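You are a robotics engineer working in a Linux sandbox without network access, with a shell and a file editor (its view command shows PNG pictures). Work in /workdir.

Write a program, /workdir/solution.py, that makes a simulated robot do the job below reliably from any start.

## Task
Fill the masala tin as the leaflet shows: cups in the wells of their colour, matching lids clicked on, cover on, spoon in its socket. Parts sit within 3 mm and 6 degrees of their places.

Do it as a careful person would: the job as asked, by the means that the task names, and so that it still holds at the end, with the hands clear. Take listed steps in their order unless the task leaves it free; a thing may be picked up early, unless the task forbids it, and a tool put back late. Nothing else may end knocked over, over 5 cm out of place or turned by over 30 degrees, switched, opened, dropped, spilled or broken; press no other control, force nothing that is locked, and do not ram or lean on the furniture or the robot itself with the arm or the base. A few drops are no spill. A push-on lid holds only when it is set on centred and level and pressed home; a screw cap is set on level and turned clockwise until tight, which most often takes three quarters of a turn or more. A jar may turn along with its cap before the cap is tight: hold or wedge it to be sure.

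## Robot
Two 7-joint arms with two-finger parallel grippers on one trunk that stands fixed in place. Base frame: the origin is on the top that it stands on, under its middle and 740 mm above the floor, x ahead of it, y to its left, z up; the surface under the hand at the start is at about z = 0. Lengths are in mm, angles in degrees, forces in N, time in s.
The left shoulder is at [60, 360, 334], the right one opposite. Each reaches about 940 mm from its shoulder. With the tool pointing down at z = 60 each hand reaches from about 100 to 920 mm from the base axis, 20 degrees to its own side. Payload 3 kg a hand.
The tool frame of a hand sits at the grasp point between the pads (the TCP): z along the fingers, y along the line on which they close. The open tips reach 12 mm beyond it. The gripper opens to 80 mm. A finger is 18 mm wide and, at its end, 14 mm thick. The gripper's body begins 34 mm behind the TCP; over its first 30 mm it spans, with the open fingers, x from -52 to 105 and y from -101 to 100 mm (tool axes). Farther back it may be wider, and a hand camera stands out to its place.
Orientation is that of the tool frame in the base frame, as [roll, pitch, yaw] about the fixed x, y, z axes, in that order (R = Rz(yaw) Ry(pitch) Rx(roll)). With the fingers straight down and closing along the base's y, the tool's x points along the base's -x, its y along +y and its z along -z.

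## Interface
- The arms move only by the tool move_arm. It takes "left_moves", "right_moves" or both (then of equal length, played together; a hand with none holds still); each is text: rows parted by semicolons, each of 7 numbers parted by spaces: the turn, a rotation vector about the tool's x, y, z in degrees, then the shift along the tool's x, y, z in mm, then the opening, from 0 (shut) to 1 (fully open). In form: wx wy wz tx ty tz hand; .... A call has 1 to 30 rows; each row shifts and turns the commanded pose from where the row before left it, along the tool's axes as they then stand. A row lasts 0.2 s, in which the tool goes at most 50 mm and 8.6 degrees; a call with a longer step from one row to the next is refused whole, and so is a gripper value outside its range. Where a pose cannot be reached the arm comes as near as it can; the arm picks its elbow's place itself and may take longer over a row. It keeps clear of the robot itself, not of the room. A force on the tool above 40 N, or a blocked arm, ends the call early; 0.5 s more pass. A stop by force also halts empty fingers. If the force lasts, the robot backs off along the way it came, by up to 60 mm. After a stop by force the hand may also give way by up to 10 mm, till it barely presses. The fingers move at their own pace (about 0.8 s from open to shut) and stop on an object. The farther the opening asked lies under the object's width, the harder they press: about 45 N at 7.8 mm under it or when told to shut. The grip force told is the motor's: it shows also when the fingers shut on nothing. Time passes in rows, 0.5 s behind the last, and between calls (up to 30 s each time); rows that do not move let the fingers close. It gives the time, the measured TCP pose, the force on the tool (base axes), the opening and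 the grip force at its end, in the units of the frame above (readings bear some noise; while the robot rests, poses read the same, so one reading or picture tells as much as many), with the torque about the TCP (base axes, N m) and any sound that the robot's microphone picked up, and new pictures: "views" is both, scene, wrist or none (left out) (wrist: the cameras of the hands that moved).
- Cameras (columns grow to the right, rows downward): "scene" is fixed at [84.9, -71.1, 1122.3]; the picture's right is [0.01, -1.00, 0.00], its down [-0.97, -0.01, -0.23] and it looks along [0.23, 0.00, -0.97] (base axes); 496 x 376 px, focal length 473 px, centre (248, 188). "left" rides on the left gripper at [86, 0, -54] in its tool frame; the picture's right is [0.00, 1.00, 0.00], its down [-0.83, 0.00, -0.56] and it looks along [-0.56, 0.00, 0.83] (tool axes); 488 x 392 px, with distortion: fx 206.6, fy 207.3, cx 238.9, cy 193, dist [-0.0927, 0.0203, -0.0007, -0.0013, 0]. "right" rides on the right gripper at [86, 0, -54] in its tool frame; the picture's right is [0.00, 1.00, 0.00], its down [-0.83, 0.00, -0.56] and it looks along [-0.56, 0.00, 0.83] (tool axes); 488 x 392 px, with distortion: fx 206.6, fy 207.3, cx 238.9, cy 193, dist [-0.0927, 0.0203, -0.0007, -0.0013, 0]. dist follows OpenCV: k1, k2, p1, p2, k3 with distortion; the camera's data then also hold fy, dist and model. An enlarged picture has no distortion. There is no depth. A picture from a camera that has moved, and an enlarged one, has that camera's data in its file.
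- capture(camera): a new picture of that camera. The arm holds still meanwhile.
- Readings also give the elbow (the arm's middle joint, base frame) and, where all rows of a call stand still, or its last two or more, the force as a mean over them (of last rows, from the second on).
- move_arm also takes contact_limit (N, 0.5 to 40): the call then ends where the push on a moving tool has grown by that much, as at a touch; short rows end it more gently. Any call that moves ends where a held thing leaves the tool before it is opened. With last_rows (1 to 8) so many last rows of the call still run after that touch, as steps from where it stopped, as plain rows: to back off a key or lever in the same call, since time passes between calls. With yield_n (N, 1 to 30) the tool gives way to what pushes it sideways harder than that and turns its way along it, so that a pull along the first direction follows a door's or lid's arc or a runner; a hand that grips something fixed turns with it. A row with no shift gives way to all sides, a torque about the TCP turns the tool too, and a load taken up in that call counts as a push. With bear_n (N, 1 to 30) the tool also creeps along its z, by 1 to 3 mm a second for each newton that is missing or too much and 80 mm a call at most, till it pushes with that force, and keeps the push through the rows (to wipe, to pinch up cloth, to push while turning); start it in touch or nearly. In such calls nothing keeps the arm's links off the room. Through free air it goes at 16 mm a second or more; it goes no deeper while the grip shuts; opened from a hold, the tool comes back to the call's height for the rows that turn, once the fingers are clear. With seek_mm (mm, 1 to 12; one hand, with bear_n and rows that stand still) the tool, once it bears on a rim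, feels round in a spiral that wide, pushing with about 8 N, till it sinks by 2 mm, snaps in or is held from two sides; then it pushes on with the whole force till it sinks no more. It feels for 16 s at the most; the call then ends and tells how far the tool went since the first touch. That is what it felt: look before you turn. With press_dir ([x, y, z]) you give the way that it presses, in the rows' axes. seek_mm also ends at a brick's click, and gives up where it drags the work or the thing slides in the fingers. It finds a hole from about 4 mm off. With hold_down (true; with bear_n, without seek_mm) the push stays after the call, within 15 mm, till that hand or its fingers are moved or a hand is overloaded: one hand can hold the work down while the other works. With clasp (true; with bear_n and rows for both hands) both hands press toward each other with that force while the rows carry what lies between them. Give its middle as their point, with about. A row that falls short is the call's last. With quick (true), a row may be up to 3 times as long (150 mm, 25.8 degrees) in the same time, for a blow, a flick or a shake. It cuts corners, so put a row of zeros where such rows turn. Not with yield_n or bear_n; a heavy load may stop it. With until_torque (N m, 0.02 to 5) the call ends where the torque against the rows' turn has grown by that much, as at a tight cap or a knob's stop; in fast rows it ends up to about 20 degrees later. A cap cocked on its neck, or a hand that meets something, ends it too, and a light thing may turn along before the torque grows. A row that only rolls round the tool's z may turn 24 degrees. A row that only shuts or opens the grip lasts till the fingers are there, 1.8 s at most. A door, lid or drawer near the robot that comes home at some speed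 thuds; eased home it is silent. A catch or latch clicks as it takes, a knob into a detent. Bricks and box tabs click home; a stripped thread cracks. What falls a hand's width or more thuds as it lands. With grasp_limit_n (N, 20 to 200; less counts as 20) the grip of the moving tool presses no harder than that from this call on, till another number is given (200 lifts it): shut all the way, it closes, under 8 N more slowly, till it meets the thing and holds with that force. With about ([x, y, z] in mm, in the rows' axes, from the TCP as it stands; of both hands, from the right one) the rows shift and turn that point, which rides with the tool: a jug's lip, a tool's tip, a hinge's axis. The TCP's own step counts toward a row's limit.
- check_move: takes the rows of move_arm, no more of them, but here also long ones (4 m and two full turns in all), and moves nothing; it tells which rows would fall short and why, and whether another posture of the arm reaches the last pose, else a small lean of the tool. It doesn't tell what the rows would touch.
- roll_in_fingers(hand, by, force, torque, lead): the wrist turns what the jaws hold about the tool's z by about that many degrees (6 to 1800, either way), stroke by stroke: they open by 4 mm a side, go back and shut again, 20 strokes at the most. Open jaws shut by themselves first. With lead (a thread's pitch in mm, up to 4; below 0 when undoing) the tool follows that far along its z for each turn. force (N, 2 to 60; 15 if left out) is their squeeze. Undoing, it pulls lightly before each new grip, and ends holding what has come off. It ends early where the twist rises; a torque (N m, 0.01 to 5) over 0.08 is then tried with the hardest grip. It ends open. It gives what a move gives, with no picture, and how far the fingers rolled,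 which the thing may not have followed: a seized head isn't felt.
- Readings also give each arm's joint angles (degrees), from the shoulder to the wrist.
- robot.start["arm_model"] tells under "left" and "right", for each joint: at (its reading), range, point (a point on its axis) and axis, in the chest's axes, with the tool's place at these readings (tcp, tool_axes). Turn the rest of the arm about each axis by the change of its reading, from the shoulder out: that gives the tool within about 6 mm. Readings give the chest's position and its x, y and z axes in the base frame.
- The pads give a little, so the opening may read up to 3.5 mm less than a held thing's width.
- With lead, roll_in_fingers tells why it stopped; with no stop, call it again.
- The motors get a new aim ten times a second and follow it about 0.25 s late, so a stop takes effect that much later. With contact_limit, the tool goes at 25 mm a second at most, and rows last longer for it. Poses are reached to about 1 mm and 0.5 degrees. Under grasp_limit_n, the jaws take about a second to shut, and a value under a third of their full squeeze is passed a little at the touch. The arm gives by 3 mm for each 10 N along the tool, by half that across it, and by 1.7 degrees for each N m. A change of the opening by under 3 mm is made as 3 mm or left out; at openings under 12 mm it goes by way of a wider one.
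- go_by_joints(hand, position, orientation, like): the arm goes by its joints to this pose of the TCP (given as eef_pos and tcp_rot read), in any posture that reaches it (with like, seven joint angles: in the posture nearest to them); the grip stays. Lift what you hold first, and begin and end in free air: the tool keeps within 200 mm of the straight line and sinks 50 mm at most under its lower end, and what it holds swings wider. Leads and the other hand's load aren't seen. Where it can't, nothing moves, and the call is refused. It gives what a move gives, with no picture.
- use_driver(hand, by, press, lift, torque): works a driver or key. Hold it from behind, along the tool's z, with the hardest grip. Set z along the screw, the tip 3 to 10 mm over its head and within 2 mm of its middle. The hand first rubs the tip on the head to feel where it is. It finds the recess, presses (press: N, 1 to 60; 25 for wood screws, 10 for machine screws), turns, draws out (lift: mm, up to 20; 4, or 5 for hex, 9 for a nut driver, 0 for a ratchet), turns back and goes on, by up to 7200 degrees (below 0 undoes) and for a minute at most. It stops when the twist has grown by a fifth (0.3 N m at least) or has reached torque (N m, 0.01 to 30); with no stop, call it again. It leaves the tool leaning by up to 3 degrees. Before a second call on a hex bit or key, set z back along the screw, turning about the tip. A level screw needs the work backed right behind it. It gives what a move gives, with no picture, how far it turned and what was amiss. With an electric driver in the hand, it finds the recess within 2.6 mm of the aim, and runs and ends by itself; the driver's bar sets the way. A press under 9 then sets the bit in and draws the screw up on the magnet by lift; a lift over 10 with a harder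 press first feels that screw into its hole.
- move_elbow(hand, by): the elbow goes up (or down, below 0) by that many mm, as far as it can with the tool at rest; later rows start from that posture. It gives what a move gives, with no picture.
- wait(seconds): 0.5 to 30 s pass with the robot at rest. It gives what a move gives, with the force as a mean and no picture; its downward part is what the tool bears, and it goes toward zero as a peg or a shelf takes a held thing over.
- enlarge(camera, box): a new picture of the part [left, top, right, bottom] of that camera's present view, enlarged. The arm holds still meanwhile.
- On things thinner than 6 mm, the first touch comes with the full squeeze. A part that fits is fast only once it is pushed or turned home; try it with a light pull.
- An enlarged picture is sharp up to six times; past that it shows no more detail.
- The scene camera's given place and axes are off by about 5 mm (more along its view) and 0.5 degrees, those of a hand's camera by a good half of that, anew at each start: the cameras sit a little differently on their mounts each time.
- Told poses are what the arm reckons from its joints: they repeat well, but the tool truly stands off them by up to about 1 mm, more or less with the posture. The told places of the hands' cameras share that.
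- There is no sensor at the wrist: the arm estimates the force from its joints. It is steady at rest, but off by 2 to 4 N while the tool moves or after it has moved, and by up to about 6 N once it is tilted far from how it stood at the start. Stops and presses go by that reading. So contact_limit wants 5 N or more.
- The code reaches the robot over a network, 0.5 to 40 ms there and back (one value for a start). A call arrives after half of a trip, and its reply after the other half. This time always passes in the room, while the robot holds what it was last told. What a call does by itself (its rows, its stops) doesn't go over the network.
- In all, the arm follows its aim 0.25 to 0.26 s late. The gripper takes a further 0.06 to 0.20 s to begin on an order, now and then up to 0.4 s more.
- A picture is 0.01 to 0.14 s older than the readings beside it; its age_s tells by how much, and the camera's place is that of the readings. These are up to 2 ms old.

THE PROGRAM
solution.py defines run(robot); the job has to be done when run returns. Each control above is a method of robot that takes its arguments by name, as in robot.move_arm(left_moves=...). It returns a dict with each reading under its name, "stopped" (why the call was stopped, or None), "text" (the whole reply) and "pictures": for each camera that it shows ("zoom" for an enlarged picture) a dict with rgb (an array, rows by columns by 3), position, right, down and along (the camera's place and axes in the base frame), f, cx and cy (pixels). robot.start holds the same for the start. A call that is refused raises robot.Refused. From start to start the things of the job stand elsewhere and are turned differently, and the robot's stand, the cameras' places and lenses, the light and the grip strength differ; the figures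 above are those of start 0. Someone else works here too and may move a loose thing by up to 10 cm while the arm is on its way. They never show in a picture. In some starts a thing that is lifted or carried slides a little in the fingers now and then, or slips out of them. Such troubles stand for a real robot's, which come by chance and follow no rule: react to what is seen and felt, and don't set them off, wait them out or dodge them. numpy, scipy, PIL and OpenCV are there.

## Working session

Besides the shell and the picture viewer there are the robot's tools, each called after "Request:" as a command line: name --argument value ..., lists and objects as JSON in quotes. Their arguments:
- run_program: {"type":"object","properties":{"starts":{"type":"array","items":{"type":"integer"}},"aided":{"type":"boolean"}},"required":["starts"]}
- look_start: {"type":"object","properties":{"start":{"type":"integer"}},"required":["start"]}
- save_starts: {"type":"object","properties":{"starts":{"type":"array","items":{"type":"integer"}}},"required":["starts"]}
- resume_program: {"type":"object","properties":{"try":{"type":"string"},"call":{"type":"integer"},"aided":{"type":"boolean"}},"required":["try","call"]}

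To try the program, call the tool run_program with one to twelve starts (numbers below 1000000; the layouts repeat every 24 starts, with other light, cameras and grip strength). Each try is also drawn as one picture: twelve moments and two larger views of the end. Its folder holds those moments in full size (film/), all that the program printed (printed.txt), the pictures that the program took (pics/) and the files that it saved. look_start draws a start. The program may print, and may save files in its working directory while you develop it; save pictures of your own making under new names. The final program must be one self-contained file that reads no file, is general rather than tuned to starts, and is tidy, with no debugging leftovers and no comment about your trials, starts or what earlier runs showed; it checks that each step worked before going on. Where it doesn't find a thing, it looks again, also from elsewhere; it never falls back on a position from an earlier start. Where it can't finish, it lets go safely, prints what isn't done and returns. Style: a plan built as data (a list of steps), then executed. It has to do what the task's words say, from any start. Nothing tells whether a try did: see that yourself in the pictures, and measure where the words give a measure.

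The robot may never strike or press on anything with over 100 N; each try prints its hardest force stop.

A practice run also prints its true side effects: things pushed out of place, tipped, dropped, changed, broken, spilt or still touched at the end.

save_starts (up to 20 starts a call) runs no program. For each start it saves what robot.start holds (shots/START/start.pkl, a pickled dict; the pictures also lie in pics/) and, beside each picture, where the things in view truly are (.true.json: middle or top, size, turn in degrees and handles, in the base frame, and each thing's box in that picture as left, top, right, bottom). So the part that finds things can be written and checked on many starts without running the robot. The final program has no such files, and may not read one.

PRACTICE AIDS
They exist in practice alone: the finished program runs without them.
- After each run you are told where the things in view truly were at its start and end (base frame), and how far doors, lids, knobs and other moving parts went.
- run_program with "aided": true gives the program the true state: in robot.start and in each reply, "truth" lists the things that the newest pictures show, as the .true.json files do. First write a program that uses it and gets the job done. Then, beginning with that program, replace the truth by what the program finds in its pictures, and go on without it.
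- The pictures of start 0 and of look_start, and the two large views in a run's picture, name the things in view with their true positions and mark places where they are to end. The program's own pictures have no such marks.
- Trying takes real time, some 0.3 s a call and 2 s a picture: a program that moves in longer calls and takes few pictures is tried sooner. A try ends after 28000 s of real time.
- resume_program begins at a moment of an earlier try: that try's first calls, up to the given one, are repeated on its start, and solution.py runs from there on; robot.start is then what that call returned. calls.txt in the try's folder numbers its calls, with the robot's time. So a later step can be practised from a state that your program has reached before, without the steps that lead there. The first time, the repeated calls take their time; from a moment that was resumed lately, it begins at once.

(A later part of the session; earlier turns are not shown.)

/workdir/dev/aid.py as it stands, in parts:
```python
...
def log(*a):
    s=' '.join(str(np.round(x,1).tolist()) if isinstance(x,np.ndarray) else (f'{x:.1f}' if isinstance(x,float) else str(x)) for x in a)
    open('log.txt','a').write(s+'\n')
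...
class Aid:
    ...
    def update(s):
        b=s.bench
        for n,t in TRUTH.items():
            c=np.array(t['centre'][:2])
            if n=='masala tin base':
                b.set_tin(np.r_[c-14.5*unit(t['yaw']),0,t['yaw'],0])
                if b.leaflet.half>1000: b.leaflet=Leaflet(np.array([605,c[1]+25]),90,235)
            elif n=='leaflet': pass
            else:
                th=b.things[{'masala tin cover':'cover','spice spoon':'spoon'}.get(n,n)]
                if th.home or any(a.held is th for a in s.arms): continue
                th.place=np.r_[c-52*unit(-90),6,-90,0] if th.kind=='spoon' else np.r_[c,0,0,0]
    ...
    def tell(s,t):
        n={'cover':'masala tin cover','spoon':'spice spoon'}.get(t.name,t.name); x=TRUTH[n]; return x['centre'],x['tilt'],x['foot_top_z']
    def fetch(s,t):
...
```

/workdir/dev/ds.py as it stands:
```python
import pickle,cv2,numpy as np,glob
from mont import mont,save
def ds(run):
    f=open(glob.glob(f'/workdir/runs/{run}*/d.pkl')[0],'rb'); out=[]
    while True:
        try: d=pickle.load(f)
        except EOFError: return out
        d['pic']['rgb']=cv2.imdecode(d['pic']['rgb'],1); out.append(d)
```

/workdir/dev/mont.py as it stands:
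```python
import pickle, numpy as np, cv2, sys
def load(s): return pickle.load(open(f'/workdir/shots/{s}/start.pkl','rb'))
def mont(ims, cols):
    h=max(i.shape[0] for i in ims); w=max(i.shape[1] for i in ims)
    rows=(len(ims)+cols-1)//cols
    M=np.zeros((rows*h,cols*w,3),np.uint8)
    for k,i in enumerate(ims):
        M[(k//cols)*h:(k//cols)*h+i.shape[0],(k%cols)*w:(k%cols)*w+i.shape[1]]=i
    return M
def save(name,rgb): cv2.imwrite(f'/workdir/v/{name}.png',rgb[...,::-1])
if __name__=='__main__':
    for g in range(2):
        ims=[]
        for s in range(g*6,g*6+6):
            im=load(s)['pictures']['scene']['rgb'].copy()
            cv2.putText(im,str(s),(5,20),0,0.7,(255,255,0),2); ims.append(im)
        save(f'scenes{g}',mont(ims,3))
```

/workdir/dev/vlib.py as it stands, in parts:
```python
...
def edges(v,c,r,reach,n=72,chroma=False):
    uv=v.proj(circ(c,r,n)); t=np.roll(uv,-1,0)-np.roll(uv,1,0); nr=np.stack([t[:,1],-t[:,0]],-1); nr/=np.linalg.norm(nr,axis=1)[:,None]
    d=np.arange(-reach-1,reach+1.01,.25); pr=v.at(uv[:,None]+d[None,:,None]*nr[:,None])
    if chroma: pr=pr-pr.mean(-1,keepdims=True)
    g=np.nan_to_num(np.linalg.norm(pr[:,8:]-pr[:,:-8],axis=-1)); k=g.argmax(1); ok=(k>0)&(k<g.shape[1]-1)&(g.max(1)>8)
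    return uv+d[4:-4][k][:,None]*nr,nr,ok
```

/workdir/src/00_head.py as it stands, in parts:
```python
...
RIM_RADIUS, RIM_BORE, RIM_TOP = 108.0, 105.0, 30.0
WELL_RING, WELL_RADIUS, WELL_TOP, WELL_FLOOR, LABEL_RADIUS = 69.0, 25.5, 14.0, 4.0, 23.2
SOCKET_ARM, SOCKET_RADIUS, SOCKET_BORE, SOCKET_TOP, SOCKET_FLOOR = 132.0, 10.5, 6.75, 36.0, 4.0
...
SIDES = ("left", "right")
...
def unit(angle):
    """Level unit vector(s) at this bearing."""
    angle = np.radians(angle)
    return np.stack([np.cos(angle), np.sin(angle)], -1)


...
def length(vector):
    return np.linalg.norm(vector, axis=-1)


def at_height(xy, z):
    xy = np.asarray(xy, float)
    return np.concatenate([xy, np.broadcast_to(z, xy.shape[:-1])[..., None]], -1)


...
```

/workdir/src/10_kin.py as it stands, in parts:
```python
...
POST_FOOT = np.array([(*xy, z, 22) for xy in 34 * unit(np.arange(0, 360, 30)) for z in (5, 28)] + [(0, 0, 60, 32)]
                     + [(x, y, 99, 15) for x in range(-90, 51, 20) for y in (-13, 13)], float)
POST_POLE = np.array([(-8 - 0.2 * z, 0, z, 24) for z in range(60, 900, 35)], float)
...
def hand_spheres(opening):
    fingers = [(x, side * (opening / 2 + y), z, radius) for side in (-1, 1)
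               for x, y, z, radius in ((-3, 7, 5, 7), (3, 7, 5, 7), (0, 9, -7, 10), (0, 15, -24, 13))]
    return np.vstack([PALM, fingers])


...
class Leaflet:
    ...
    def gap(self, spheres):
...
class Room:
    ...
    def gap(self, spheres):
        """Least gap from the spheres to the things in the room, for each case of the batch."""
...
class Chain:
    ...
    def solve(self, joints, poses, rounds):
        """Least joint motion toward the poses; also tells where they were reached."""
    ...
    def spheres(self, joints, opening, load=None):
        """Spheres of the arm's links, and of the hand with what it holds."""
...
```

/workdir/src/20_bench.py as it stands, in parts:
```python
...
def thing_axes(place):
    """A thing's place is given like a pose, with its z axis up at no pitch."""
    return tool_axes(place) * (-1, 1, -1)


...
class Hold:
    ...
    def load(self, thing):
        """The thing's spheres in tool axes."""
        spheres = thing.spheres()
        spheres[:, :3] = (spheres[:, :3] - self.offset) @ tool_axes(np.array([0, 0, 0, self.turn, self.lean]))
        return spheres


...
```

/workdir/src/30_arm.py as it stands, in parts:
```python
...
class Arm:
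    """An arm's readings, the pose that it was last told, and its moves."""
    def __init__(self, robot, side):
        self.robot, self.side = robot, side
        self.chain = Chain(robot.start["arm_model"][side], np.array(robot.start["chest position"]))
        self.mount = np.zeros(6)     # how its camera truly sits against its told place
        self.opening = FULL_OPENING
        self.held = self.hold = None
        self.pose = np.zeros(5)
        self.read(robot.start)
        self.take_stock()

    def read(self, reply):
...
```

```bash
cd /workdir; tail -9 runs/013_start18/log.txt | cut -c1-420; echo; tail -5 runs/013_start22/log.txt | cut -c1-520; grep -A3 'chilli cup r off' runs/013_start22/log.txt | cut -c1-600;  grep -B1 '## chilli cup r off' runs/013_start22/log.txt | cut -c1-600
```

```text
      l go_b 118.3 1.3s [329.9, 640.7, 319.9, 405.2, -0.0] F [-0.4, 0.5, 1.3] w 58.0  ['stops so far: 1, the hardest at 40 N']
      r move 119.2 0.4s [330.0, -639.8, 320.0, 315.0, -0.1] F [0.5, 0.9, 0.2] w 63.9  ['stops so far: 1, the hardest at 40 N']
      r go_b 121.8 1.2s [400.2, -249.9, 300.4, 359.7, 0.1] F [0.7, 0.1, -0.7] w 63.9  ['stops so far: 1, the hardest at 40 N']
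      r go_b 124.7 1.3s [275.5, 255.6, 107.8, 495.0, 0.2] F [1.3, 0.1, 1.7] w 63.9  ['stops so far: 1, the hardest at 40 N']
      r move 125.6 0.3s [276.1, 254.0, 107.9, 494.9, -0.3] F [1.1, 2.0, 0.6] w 63.9  ['stops so far: 1, the hardest at 40 N']
      r move 129.2 1.5s [276.5, 254.3, 31.6, 494.9, -0.2] F [1.4, 0.0, -1.1] w 63.9 {'contact_limit': 8} ['stops so far: 1, the hardest at 40 N']
      r move 130.6 1.1s [276.8, 254.4, 32.5, 494.9, -0.2] F [1.8, 0.6, -0.9] w 49.0  ['stops so far: 1, the hardest at 40 N']
  width 49.0
      r move 131.9 0.9s [276.6, 254.8, 90.5, 495.0, -0.3] F [2.1, 1.1, -1.0] w 27.9  ['stops so far: 1, the hardest at 40 N', 'stopped in row 3 (right hand): the held thing left the tool; the commanded pose is now the measured one']

      l move 333.8 1.1s [343.7, -160.6, 66.0, -91.0, 0.2] F [0.1, -1.6, 1.7] w 13.5 {'contact_limit': 8} ["stopped in row 1 (left hand): the force on the tool changed by as much as was asked; the commanded pose now lies on the row's line, as far along as the tool got"]
## masala lid l off [0.0, 0.0] settle [0.1, 0.8] end [-0.2, -0.2, 1.9] F [0.1, -1.6, 1.7]
      l move 336.3 2.6s [344.5, -161.8, 62.3, -91.0, -0.3] F [-3.6, 5.6, 28.2] w 13.2 {'bear_n': 28} ['heard: snap']
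##    press True [0.6, -1.4, -1.8] [-3.6, 5.6, 28.2]
      l move 337.1 0.8s [344.6, -161.6, 62.4, -91.0, -0.1] F [0.9, -0.5, 10.0] w 13.2  
## chilli cup r off [1.8, 0.9] settle [-0.5, 0.2] end [-0.3, -0.3, 8.4] F [0.5, -1.3, -0.3]
      r move 148.5 3.1s [376.4, -220.1, 36.3, 853.7, -0.2] F [-1.6, 0.3, -1.6] w 49.2 {'bear_n': 12, 'seek_mm': 5} ['the right tool went since the first touch: [-1.0, -0.7, -8.6]', 'stopped in row 2 (right hand): it sank and bears again, or is held from two sides; the commanded pose is now the measured one']
##    seek False [-1.6, -0.8, -0.1] [-1.6, 0.3, -1.6]
      r move 149.2 0.8s [376.1, -220.3, 36.3, 853.7, -0.1] F [-0.7, 0.1, 0.2] w 49.2  
      r move 145.7 1.0s [377.7, -219.6, 44.8, 853.7, -0.5] F [0.5, -1.3, -0.3] w 49.2 {'contact_limit': 8} ["stopped in row 1 (right hand): the force on the tool changed by as much as was asked; the commanded pose now lies on the row's line, as far along as the tool got"]
## chilli cup r off [1.8, 0.9] settle [-0.5, 0.2] end [-0.3, -0.3, 8.4] F [0.5, -1.3, -0.3]
```

```bash
cd /workdir; grep -m1 -B4 -A2 'stops so far' runs/013_start18/log.txt | cut -c1-620
```

```text
      l move 106.4 0.6s [325.2, -186.2, 89.2, 255.0, 0.1] F [-0.6, 1.8, 0.2] w 48.0  
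  held truth ([325.0, -186.0, 79.0], 0, [58.0, 100.0]) model [325.3, -186.4, 57.6, 255.0, -0.0]
      l move 107.5 0.8s [323.5, -185.4, 57.0, 255.0, 0.1] F [-0.8, 0.8, -0.4] w 48.0  
      l move 108.2 0.6s [323.5, -185.3, 48.7, 255.0, 0.1] F [-0.9, 1.3, -0.2] w 48.0  
      l move 109.5 1.3s [323.8, -186.0, 35.8, 255.0, 0.1] F [-0.5, 1.5, 0.3] w 48.0 {'contact_limit': 8} ['stops so far: 1, the hardest at 40 N', 'stopped in row 1 (left hand): the force on the tool passed its limit at 40 N (the readings are from after the stop); the commanded pose is now the measured one']
## fennel cup l off [-1.3, 0.8] settle [0.4, -0.1] end [0.7, -0.8, 0.2] F [-0.5, 1.5, 0.3]
      l move 110.3 0.7s [323.6, -185.9, 35.9, 255.0, 0.1] F [-0.5, 1.8, 1.6] w 48.0  ['stops so far: 1, the hardest at 40 N']
```

```bash
cd /workdir/dev; python3 -c "
from ds import *
D=ds('013_start22')
print(D[20]['pic']['rgb'].shape,D[-1]['pic']['rgb'].shape,[d['tag'] for d in D][-24:])
tags=['hover cumin cup','hoverz cumin cup','over cumin cup','overz cumin cup','after cumin cup','afterz cumin cup','hover masala lid','hoverz masala lid','aside masala lid','left masala lid','over masala lid','overz masala lid']
save('a',mont([cv2.resize([d for d in D if d['tag']==t][0]['pic']['rgb'][::-1,::-1],(488,392),interpolation=cv2.INTER_AREA) for t in tags],4))
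"
```

```text
(392, 488, 3) (392, 488, 3) ['hover cumin cup', 'hoverz cumin cup', 'over cumin cup', 'overz cumin cup', 'after cumin cup', 'afterz cumin cup', 'hover mustard cup', 'hoverz mustard cup', 'aside mustard cup', 'left mustard cup', 'hover mustard cup', 'hoverz mustard cup', 'over mustard cup', 'overz mustard cup', 'after mustard cup', 'afterz mustard cup', 'hover masala lid', 'hoverz masala lid', 'aside masala lid', 'left masala lid', 'hover masala lid', 'hoverz masala lid', 'over masala lid', 'overz masala lid']
```

View /workdir/v/a.png

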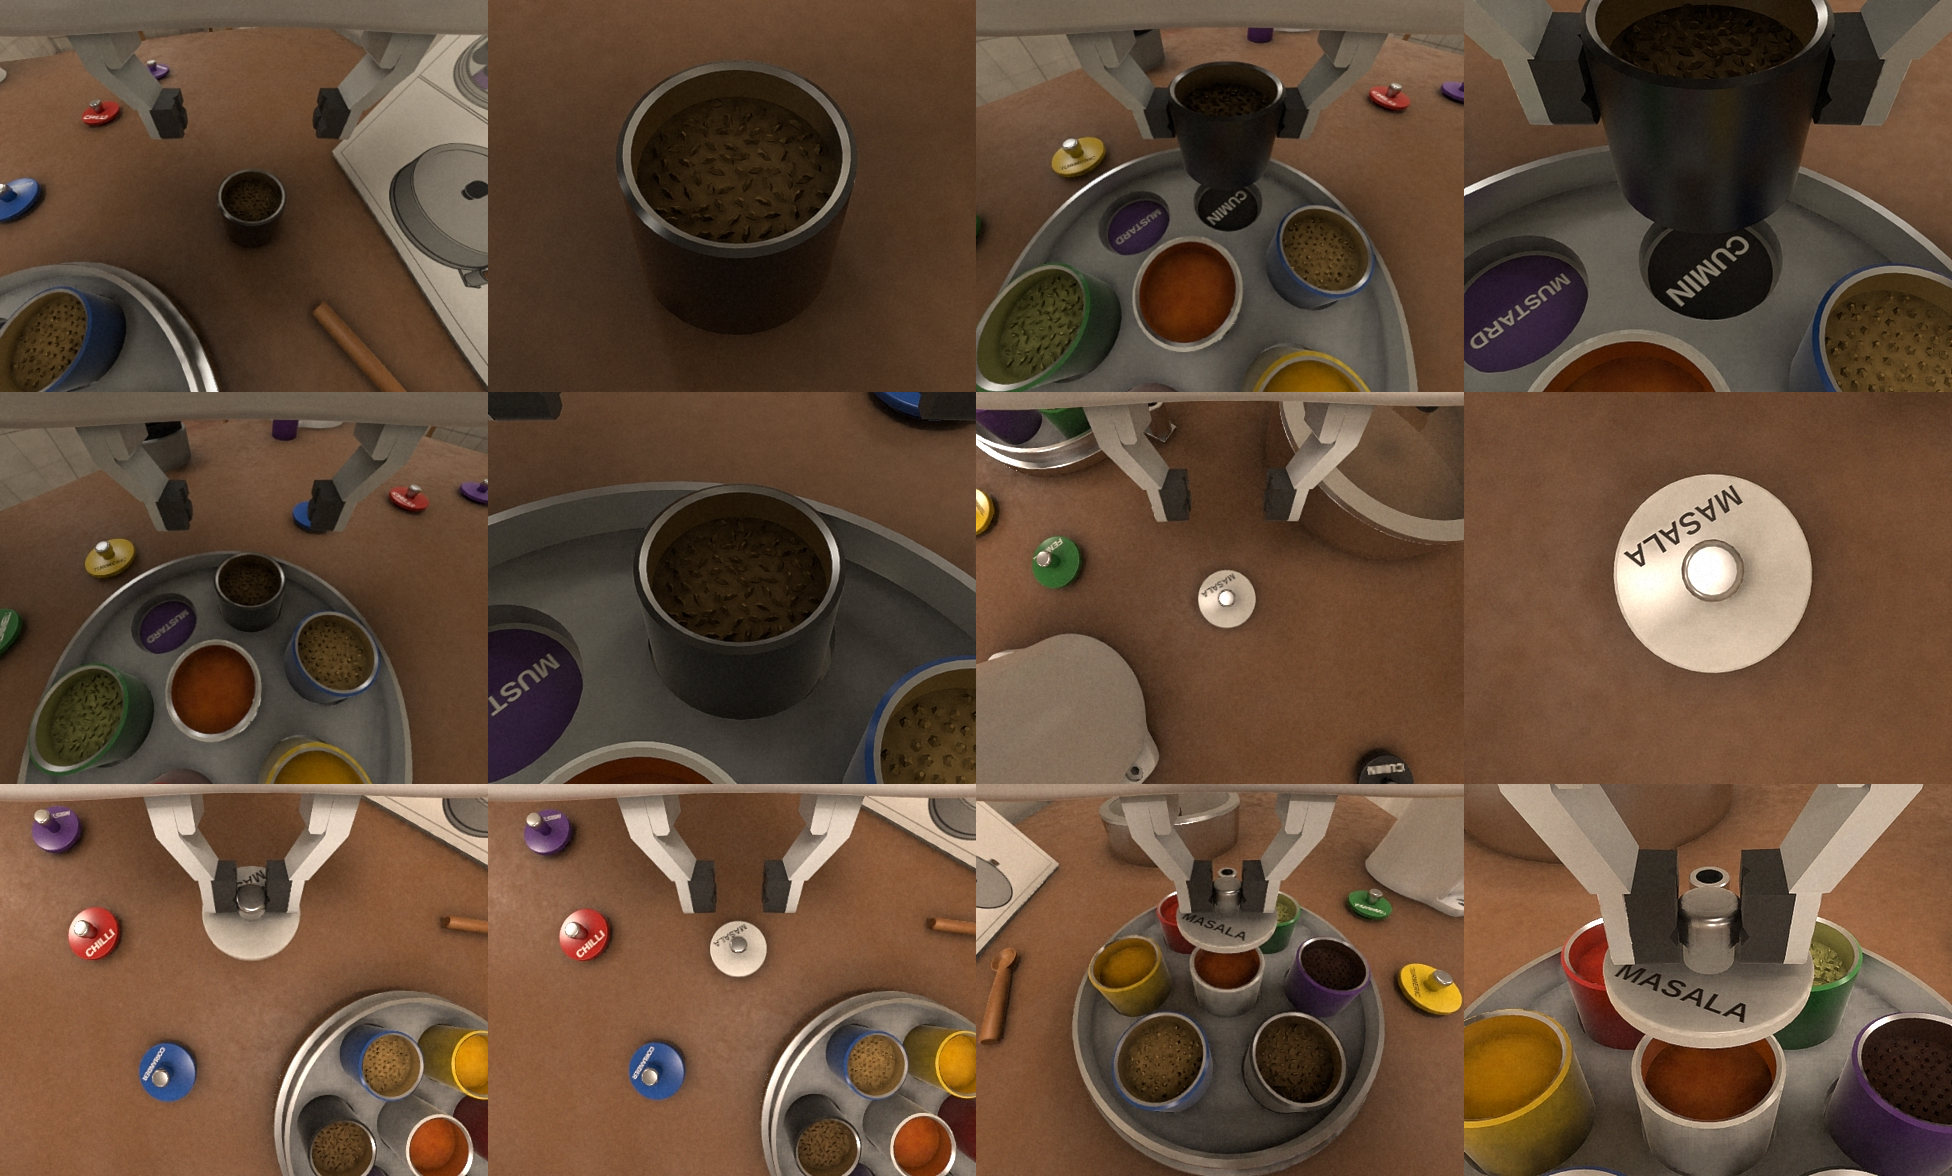

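```bash
cd /workdir; cat > src/50_view.py <<'E'
# ------------------------------------------------------- pictures and outlines

class View:
    """One picture of a hand's camera: where points fall in it, what hides them, and its edges."""

    def __init__(self, picture, arm, spheres):
        self.arm, self.spheres = arm, spheres
        self.colour = cv2.GaussianBlur(picture["rgb"].astype(np.float32), (0, 0), 0.7)
        self.size = np.array(self.colour.shape[1::-1])
        self.told = np.array(picture["position"], float)
        self.axes = np.array([picture["right"], picture["down"], picture["along"]], float)
        self.focal = np.array([picture["f"], picture.get("fy", picture["f"])])
        self.centre = np.array([picture["cx"], picture["cy"]]) - 0.5
        self.lens = picture.get("dist", np.zeros(5))
        self.tone = np.log(self.colour + 18)     # in it, an edge is as strong in the shade as in the light
        self.tensors = {}

    @property
    def eye(self):
        return self.told + self.arm.mount @ self.axes

    def project(self, points):
        """Pixels of points; those that the lens doesn't take in fall far outside the picture."""
        local = (points - self.eye) @ self.axes.T
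        depth = np.maximum(local[..., 2], 1e-3)
        x, y = local[..., 0] / depth, local[..., 1] / depth
        k1, k2, p1, p2, _ = self.lens
        r2 = x * x + y * y
        gain = 1 + r2 * (k1 + k2 * r2)
        pixels = np.stack([x * gain + 2 * p1 * x * y + p2 * (r2 + 2 * x * x),
                           y * gain + 2 * p2 * x * y + p1 * (r2 + 2 * y * y)], -1) * self.focal + self.centre
        return np.where(r2[..., None] < 3.5, pixels, -1e3)

    def normals(self, points, tangents):
        """Pixels of an outline's points, and the outline's normals there."""
        pixels = self.project(points)
        along = self.project(points + 0.1 * tangents) - pixels
        return pixels, along[..., ::-1] * (1, -1) / (length(along)[..., None] + 1e-9)

    def scale(self, point):
        """Pixels to the mm at this point."""
        return self.focal[0] / length(point - self.eye)

    def sees(self, points, tubes=(), leaflet=None):
        """Which points lie in the picture, hidden neither by the robot nor by tubes (x, y, bore, radius, bottom, top)."""
        pixels, rays = self.project(points), self.eye - points
        clear = np.all((pixels > 2) & (pixels < self.size - 3), -1)
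        towards = self.eye - self.spheres[:, :3]
        share = np.clip(rays @ towards.T / (rays * rays).sum(-1)[..., None], 0, 1)
        missed = (towards * towards).sum(1) - share * (2 * rays @ towards.T - share * (rays * rays).sum(-1)[..., None])
        clear &= np.all(missed > self.spheres[:, 3] ** 2, -1)
        for x, y, bore, radius, bottom, top in tubes:
            low, high = (np.clip((z - points[..., 2]) / rays[..., 2], 0, 1)[..., None] for z in (bottom + 0.5, top - 0.5))
            first, last = (points[..., :2] - (x, y) + share * rays[..., :2] for share in (low, high))
            span = last - first
            nearest = first + span * np.clip(-(first * span).sum(-1) / ((span * span).sum(-1) + 1e-9), 0, 1)[..., None]
            clear &= ((low == high)[..., 0] | (length(nearest) > radius - 0.7)
                      | (np.maximum(length(first), length(last)) < bore + 0.7))
        if leaflet is not None:
            for share in np.linspace(0, 0.7, 15):
                clear &= leaflet.gap(at_height(points + share * rays, 0)) > 8
        return clear

    def edginess(self, pixels, normals, blur):
        """How clearly an edge runs across these normals, from -1 (it runs along them) to 1."""
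        if blur not in self.tensors:
            self.tensors[blur] = edge_field(self.tone, blur)
        field = sample(self.tensors[blur], pixels)
        return field[..., 0] * (normals[..., 0] ** 2 - normals[..., 1] ** 2) + field[..., 1] * 2 * normals.prod(-1)


def sample(image, pixels):
    flat = pixels.reshape(-1, pixels.shape[-2], 2).astype(np.float32)
    return cv2.remap(image, flat, None, cv2.INTER_LINEAR, borderMode=cv2.BORDER_REPLICATE).reshape(*pixels.shape[:-1], -1)


def edge_field(tone, blur):
    """Edges as vectors at twice their normal's angle: near 1 long where they are clear, near 0 in grain."""
    smooth = cv2.GaussianBlur(tone, (0, 0), blur)
    gx, gy = (cv2.Sobel(smooth, -1, *order, scale=blur / 8) for order in ((1, 0), (0, 1)))
    xx, yy, xy = (gx * gx).sum(-1), (gy * gy).sum(-1), (gx * gy).sum(-1)
    return np.dstack([xx - yy, 2 * xy]) / (xx + yy + CLEAR_EDGE ** 2)[..., None]


CLEAR_EDGE = 0.05


def circle(radius, z, centre=(0, 0), spacing=3.0):
    """Points (with their tangents beside them) round a level circle."""
    angles = np.linspace(0, 360, max(12, int(2 * np.pi * radius / spacing)), endpoint=False)
    return np.hstack([at_height(radius * unit(angles) + centre, z), at_height(unit(angles + 90), 0)])


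def line(first, last, spacing=3.0):
    first, last = np.array(first, float), np.array(last, float)
    points = np.linspace(first, last, int(length(last - first) / spacing) + 2)
    return np.hstack([points, np.broadcast_to((last - first) / length(last - first), points.shape)])


def flanks(radius, first, last, eye):
    """The two edges of a rod between these points, as seen from the eye."""
    first, last = np.array(first, float), np.array(last, float)
    axis = (last - first) / length(last - first)
    towards = eye - first - (eye - first) @ axis * axis
    if length(towards) < 1.3 * radius:
        return np.zeros((0, 6))
    near, towards = radius / length(towards), towards / length(towards)
    offsets = [radius * (near * towards + side * np.sqrt(1 - near ** 2) * np.cross(axis, towards)) for side in (-1, 1)]
    return np.vstack([line(first + offset, last + offset) for offset in offsets])


def placed(outline, places):
    """An outline's points and tangents in the base frame, for a place or a batch of places."""
    axes = np.swapaxes(thing_axes(places), -1, -2)
    return outline[:, :3] @ axes + places[..., None, :3], outline[:, 3:] @ axes


def match(view, outline, places, blur=1.0):
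    """How well the outline lies on edges at these places, up to 1."""
    return view.edginess(*view.normals(*placed(outline, places)), blur).mean(-1)


def refine(view, outline, place, spread):
    """Pull the outline onto the edges near it; spread tells how far each part of the place may be off."""
    guess, spread = place, np.array(spread, float)
    scale = view.scale(placed(outline, place)[0].mean(0))
    for reach in np.maximum(np.array([2.2, 1.6, 1.2, 0.9, 0.7, 0.6]) * scale, 1.5):
        pixels, normals = view.normals(*placed(outline, place))
        steps = np.arange(-int(2 * reach) - 2, int(2 * reach) + 3) / 2
        profiles = sample(view.tone, pixels[:, None] + steps[:, None] * normals[:, None])
        slopes = length(profiles[:, 4:] - profiles[:, :-4])
        steps = steps[2:-2]
        peaks = np.zeros_like(slopes)
        peaks[:, 1:-1] = slopes[:, 1:-1] * (slopes[:, 1:-1] >= np.maximum(slopes[:, 2:], slopes[:, :-2]))
        peaks = peaks ** 2 / (peaks ** 2 + (3 * CLEAR_EDGE) ** 2) * (1 - (steps / (reach + 0.5)) ** 2) ** 2
        offsets, weights = steps[peaks.argmax(1)] / scale, peaks.max(1)
        nudged = view.project(placed(outline, place + 0.05 * np.eye(5))[0])
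        rates = ((nudged - pixels) * normals).sum(-1).T / (0.05 * scale) * spread
        weighted = rates * weights[:, None]
        change = np.linalg.solve(weighted.T @ rates + np.eye(5), weighted.T @ offsets + (guess - place) / (spread + 1e-9))
        place = place + change * spread
    return place


E
sed -i 's/self.mount = np.zeros(6) /self.mount = np.zeros(3) /' src/30_arm.py
cd dev; cat > vb.py <<'E'
import glob,pickle,time,sys
exec(''.join(open(f).read() for f in sorted(glob.glob('/workdir/src/[0-6]*.py'))))
from ds import *
np.set_printoptions(suppress=True,linewidth=200,precision=1)
class R: pass
def arms_of(start):
    r=R(); r.start=pickle.load(open(f'/workdir/shots/{start%24}/start.pkl','rb')); return [Arm(r,x) for x in SIDES]
def view(d,arms):
    a=arms[SIDES.index(d['side'])]; S=[POST_FOOT,POST_POLE]
    for x,q in zip(arms,d['joints']):
        l,h=x.chain.spheres(q[None],d['width'] if x is a else 80)
        if x is a: h=hand_spheres(d['width']); h[:,:3]=h[:,:3]@d['axes'].T+d['pose'][:3]; h=h[None]
        S+=[l[0],h[0]]
    S=np.vstack(S); S=S[length(S[:,:3]-d['pic']['position'])>S[:,3]+15]
    return View(d['pic'],a,S)
def tplace(d,n):
    t=d['truth'][{'tin':'masala tin base','cover':'masala tin cover','spoon':'spice spoon'}.get(n,n)]; c=np.array(t['centre'][:2])
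    if n=='tin': return np.r_[c-14.5*unit(t['yaw']),0,t['yaw'],0]
    return np.r_[c,t['foot_top_z'][0],0,0]
def draw(v,pts,sc=2,im=None,col=(0,255,0)):
    if im is None: im=cv2.resize(np.clip(255*(v.colour/255)**.7,0,255).astype('u1'),None,fx=sc,fy=sc,interpolation=cv2.INTER_CUBIC)
    for u in v.project(pts): cv2.circle(im,tuple(int(x*16) for x in (u+.5)*sc-.5),12,col,-1,cv2.LINE_AA,4)
    return im
E
cat > c1.py <<'E'
from vb import *
def tin_outline():
    W=[(0,0)]+list(WELL_RING*unit(np.arange(30,360,60)))
    return np.vstack([circle(RIM_RADIUS,RIM_TOP,spacing=5),circle(RIM_BORE,RIM_TOP,spacing=5),circle(SOCKET_RADIUS,SOCKET_TOP,(SOCKET_ARM,0),2),circle(SOCKET_BORE,SOCKET_TOP,(SOCKET_ARM,0),2)]+[circle(r,z,w,4) for w in W for r,z in((WELL_RADIUS,WELL_TOP),(LABEL_RADIUS,4.5))]),W
O,W=tin_outline()
def tubes(p): return [(*(p[:2]+thing_axes(p)[:2,:2]@w),WELL_RADIUS,34,0,WELL_TOP) for w in W]+[(*p[:2],RIM_BORE,RIM_RADIUS,0,RIM_TOP)]
def calib(D,arms,show=False):
  ims=[]
  for a in arms:
    rows=[];rhs=[]
    for d in D:
        if d['tag'].startswith('calib') and d['side']==a.side:
            v=view(d,arms); p0=tplace(d,'tin'); o=O[v.sees(placed(O,p0)[0],tubes(p0))]
            g=np.array(list(product(np.arange(-9,10,1.5),np.arange(-9,10,1.5),np.arange(-12,13,3),[0],[0])))+p0
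            p=g[match(v,o[::2],g,1.5).argmax()]; p=refine(v,o,p,(10,10,10,5,0)); p=refine(v,o,p,(10,10,10,5,0))
            if show: print(a.side,d['tag'],d['pose'][2:],p-p0,match(v,o,p).round(2), v.axes@(p-p0)[:3])
            rows.append(np.c_[-v.axes.T,np.eye(3)[:,:2]]); rhs.append((p-p0)[:3])
            if len(ims)<4: ims.append(draw(v,placed(o,p)[0]))
    x=np.linalg.lstsq(np.vstack(rows),np.hstack(rhs),rcond=None)[0]; a.mount=x[:3]; print(a.side,x,'res',np.abs(np.vstack(rows)@x-np.hstack(rhs)).max().round(2))
  if show: save('a',mont(ims,2))
if __name__=='__main__':
  for run,s in (('013_start18',18),('013_start22',22)):
    calib(ds(run),arms_of(s),s==22)
E
python3 c1.py
```

```text
left [-2.5 -3.3  5.1  0.2  1.2] res 0.49
right [-1.9 -1.   2.8  0.2  0.1] res 0.38
left calib [129.8   0.    0. ] [ 1.8 -1.1  4.1 -0.4  0. ] 0.83 [-1.1  3.8 -2.4]
left calibz [129.8   0.    0. ] [ 2.4 -1.5  4.  -0.4  0. ] 0.85 [-1.5  4.3 -1.9]
left calib [129.6 110.2   0. ] [ 2.2  2.5  3.6 -0.3  0. ] 0.84 [-2.9  3.3 -2.1]
left calibz [129.6 110.2   0. ] [ 2.2  2.4  3.9 -0.3  0. ] 0.88 [-2.9  3.5 -2.4]
left calib [130.6 179.9   0. ] [-0.4  2.3  3.5 -0.1  0. ] 0.83 [-2.3  2.3 -2.7]
left calibz [130.6 179.9   0. ] [-0.4  2.4  3.8 -0.1  0. ] 0.85 [-2.4  2.5 -2.9]
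left calib [129.7 270.    0.1] [-1.  -0.3  3.7 -0.3  0. ] 0.85 [-1.   2.3 -2.9]
left calibz [129.7 270.    0.1] [-0.7 -0.3  4.4 -0.3  0. ] 0.84 [-0.7  2.7 -3.5]
left calib [220.2 405.1  14.9] [ 4.4  1.2  2.7 -0.4  0. ] 0.82 [-2.2  4.6 -1.2]
left calibz [220.2 405.1  14.9] [ 4.5  1.3  2.9 -0.4  0. ] 0.85 [-2.2  4.8 -1.3]
left [ 1.8 -3.2  2.4  1.   0.7] res 0.65
right calib [230.4  -0.1   0. ] [ 1.4 -1.5  1.  -0.7  0. ] 0.85 [-1.5  1.7 -0. ]
right calibz [230.4  -0.1   0. ] [ 1.4 -1.6  1.3 -0.6  0. ] 0.88 [-1.6  1.9 -0.3]
right calib [129.5 109.7   0.2] [ 2.3 -1.5  2.1 -0.6  0. ] 0.83 [-1.7 -0.6 -3. ]
right calibz [129.5 109.7   0.2] [ 2.3 -1.   2.  -0.5  0. ] 0.87 [-1.8 -0.3 -2.6]
right calib [129.7 180.2   0. ] [ 1.8  0.4  1.4 -0.5  0. ] 0.85 [-0.4 -0.7 -2.2]
right calibz [129.7 180.2   0. ] [ 1.9  0.4  1.8 -0.4  0. ] 0.87 [-0.4 -0.6 -2.5]
right calib [130.  290.   -0.1] [ 0.3  0.   1.7 -0.6  0. ] 0.85 [ 0.3  1.  -1.3]
right calibz [130.  290.   -0.1] [ 0.4 -0.1  1.8 -0.6  0. ] 0.87 [ 0.4  1.2 -1.4]
right calib [219.6 405.2  15. ] [ 2.5 -1.6  1.5 -0.6  0. ] 0.83 [-2.9  1.  -1.2]
right calibz [219.6 405.2  15. ] [ 2.3 -1.6  2.2 -0.6  0. ] 0.86 [-2.7  1.2 -1.9]
right [ 0.9 -0.5  1.7  1.5 -0.7] res 0.7
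```

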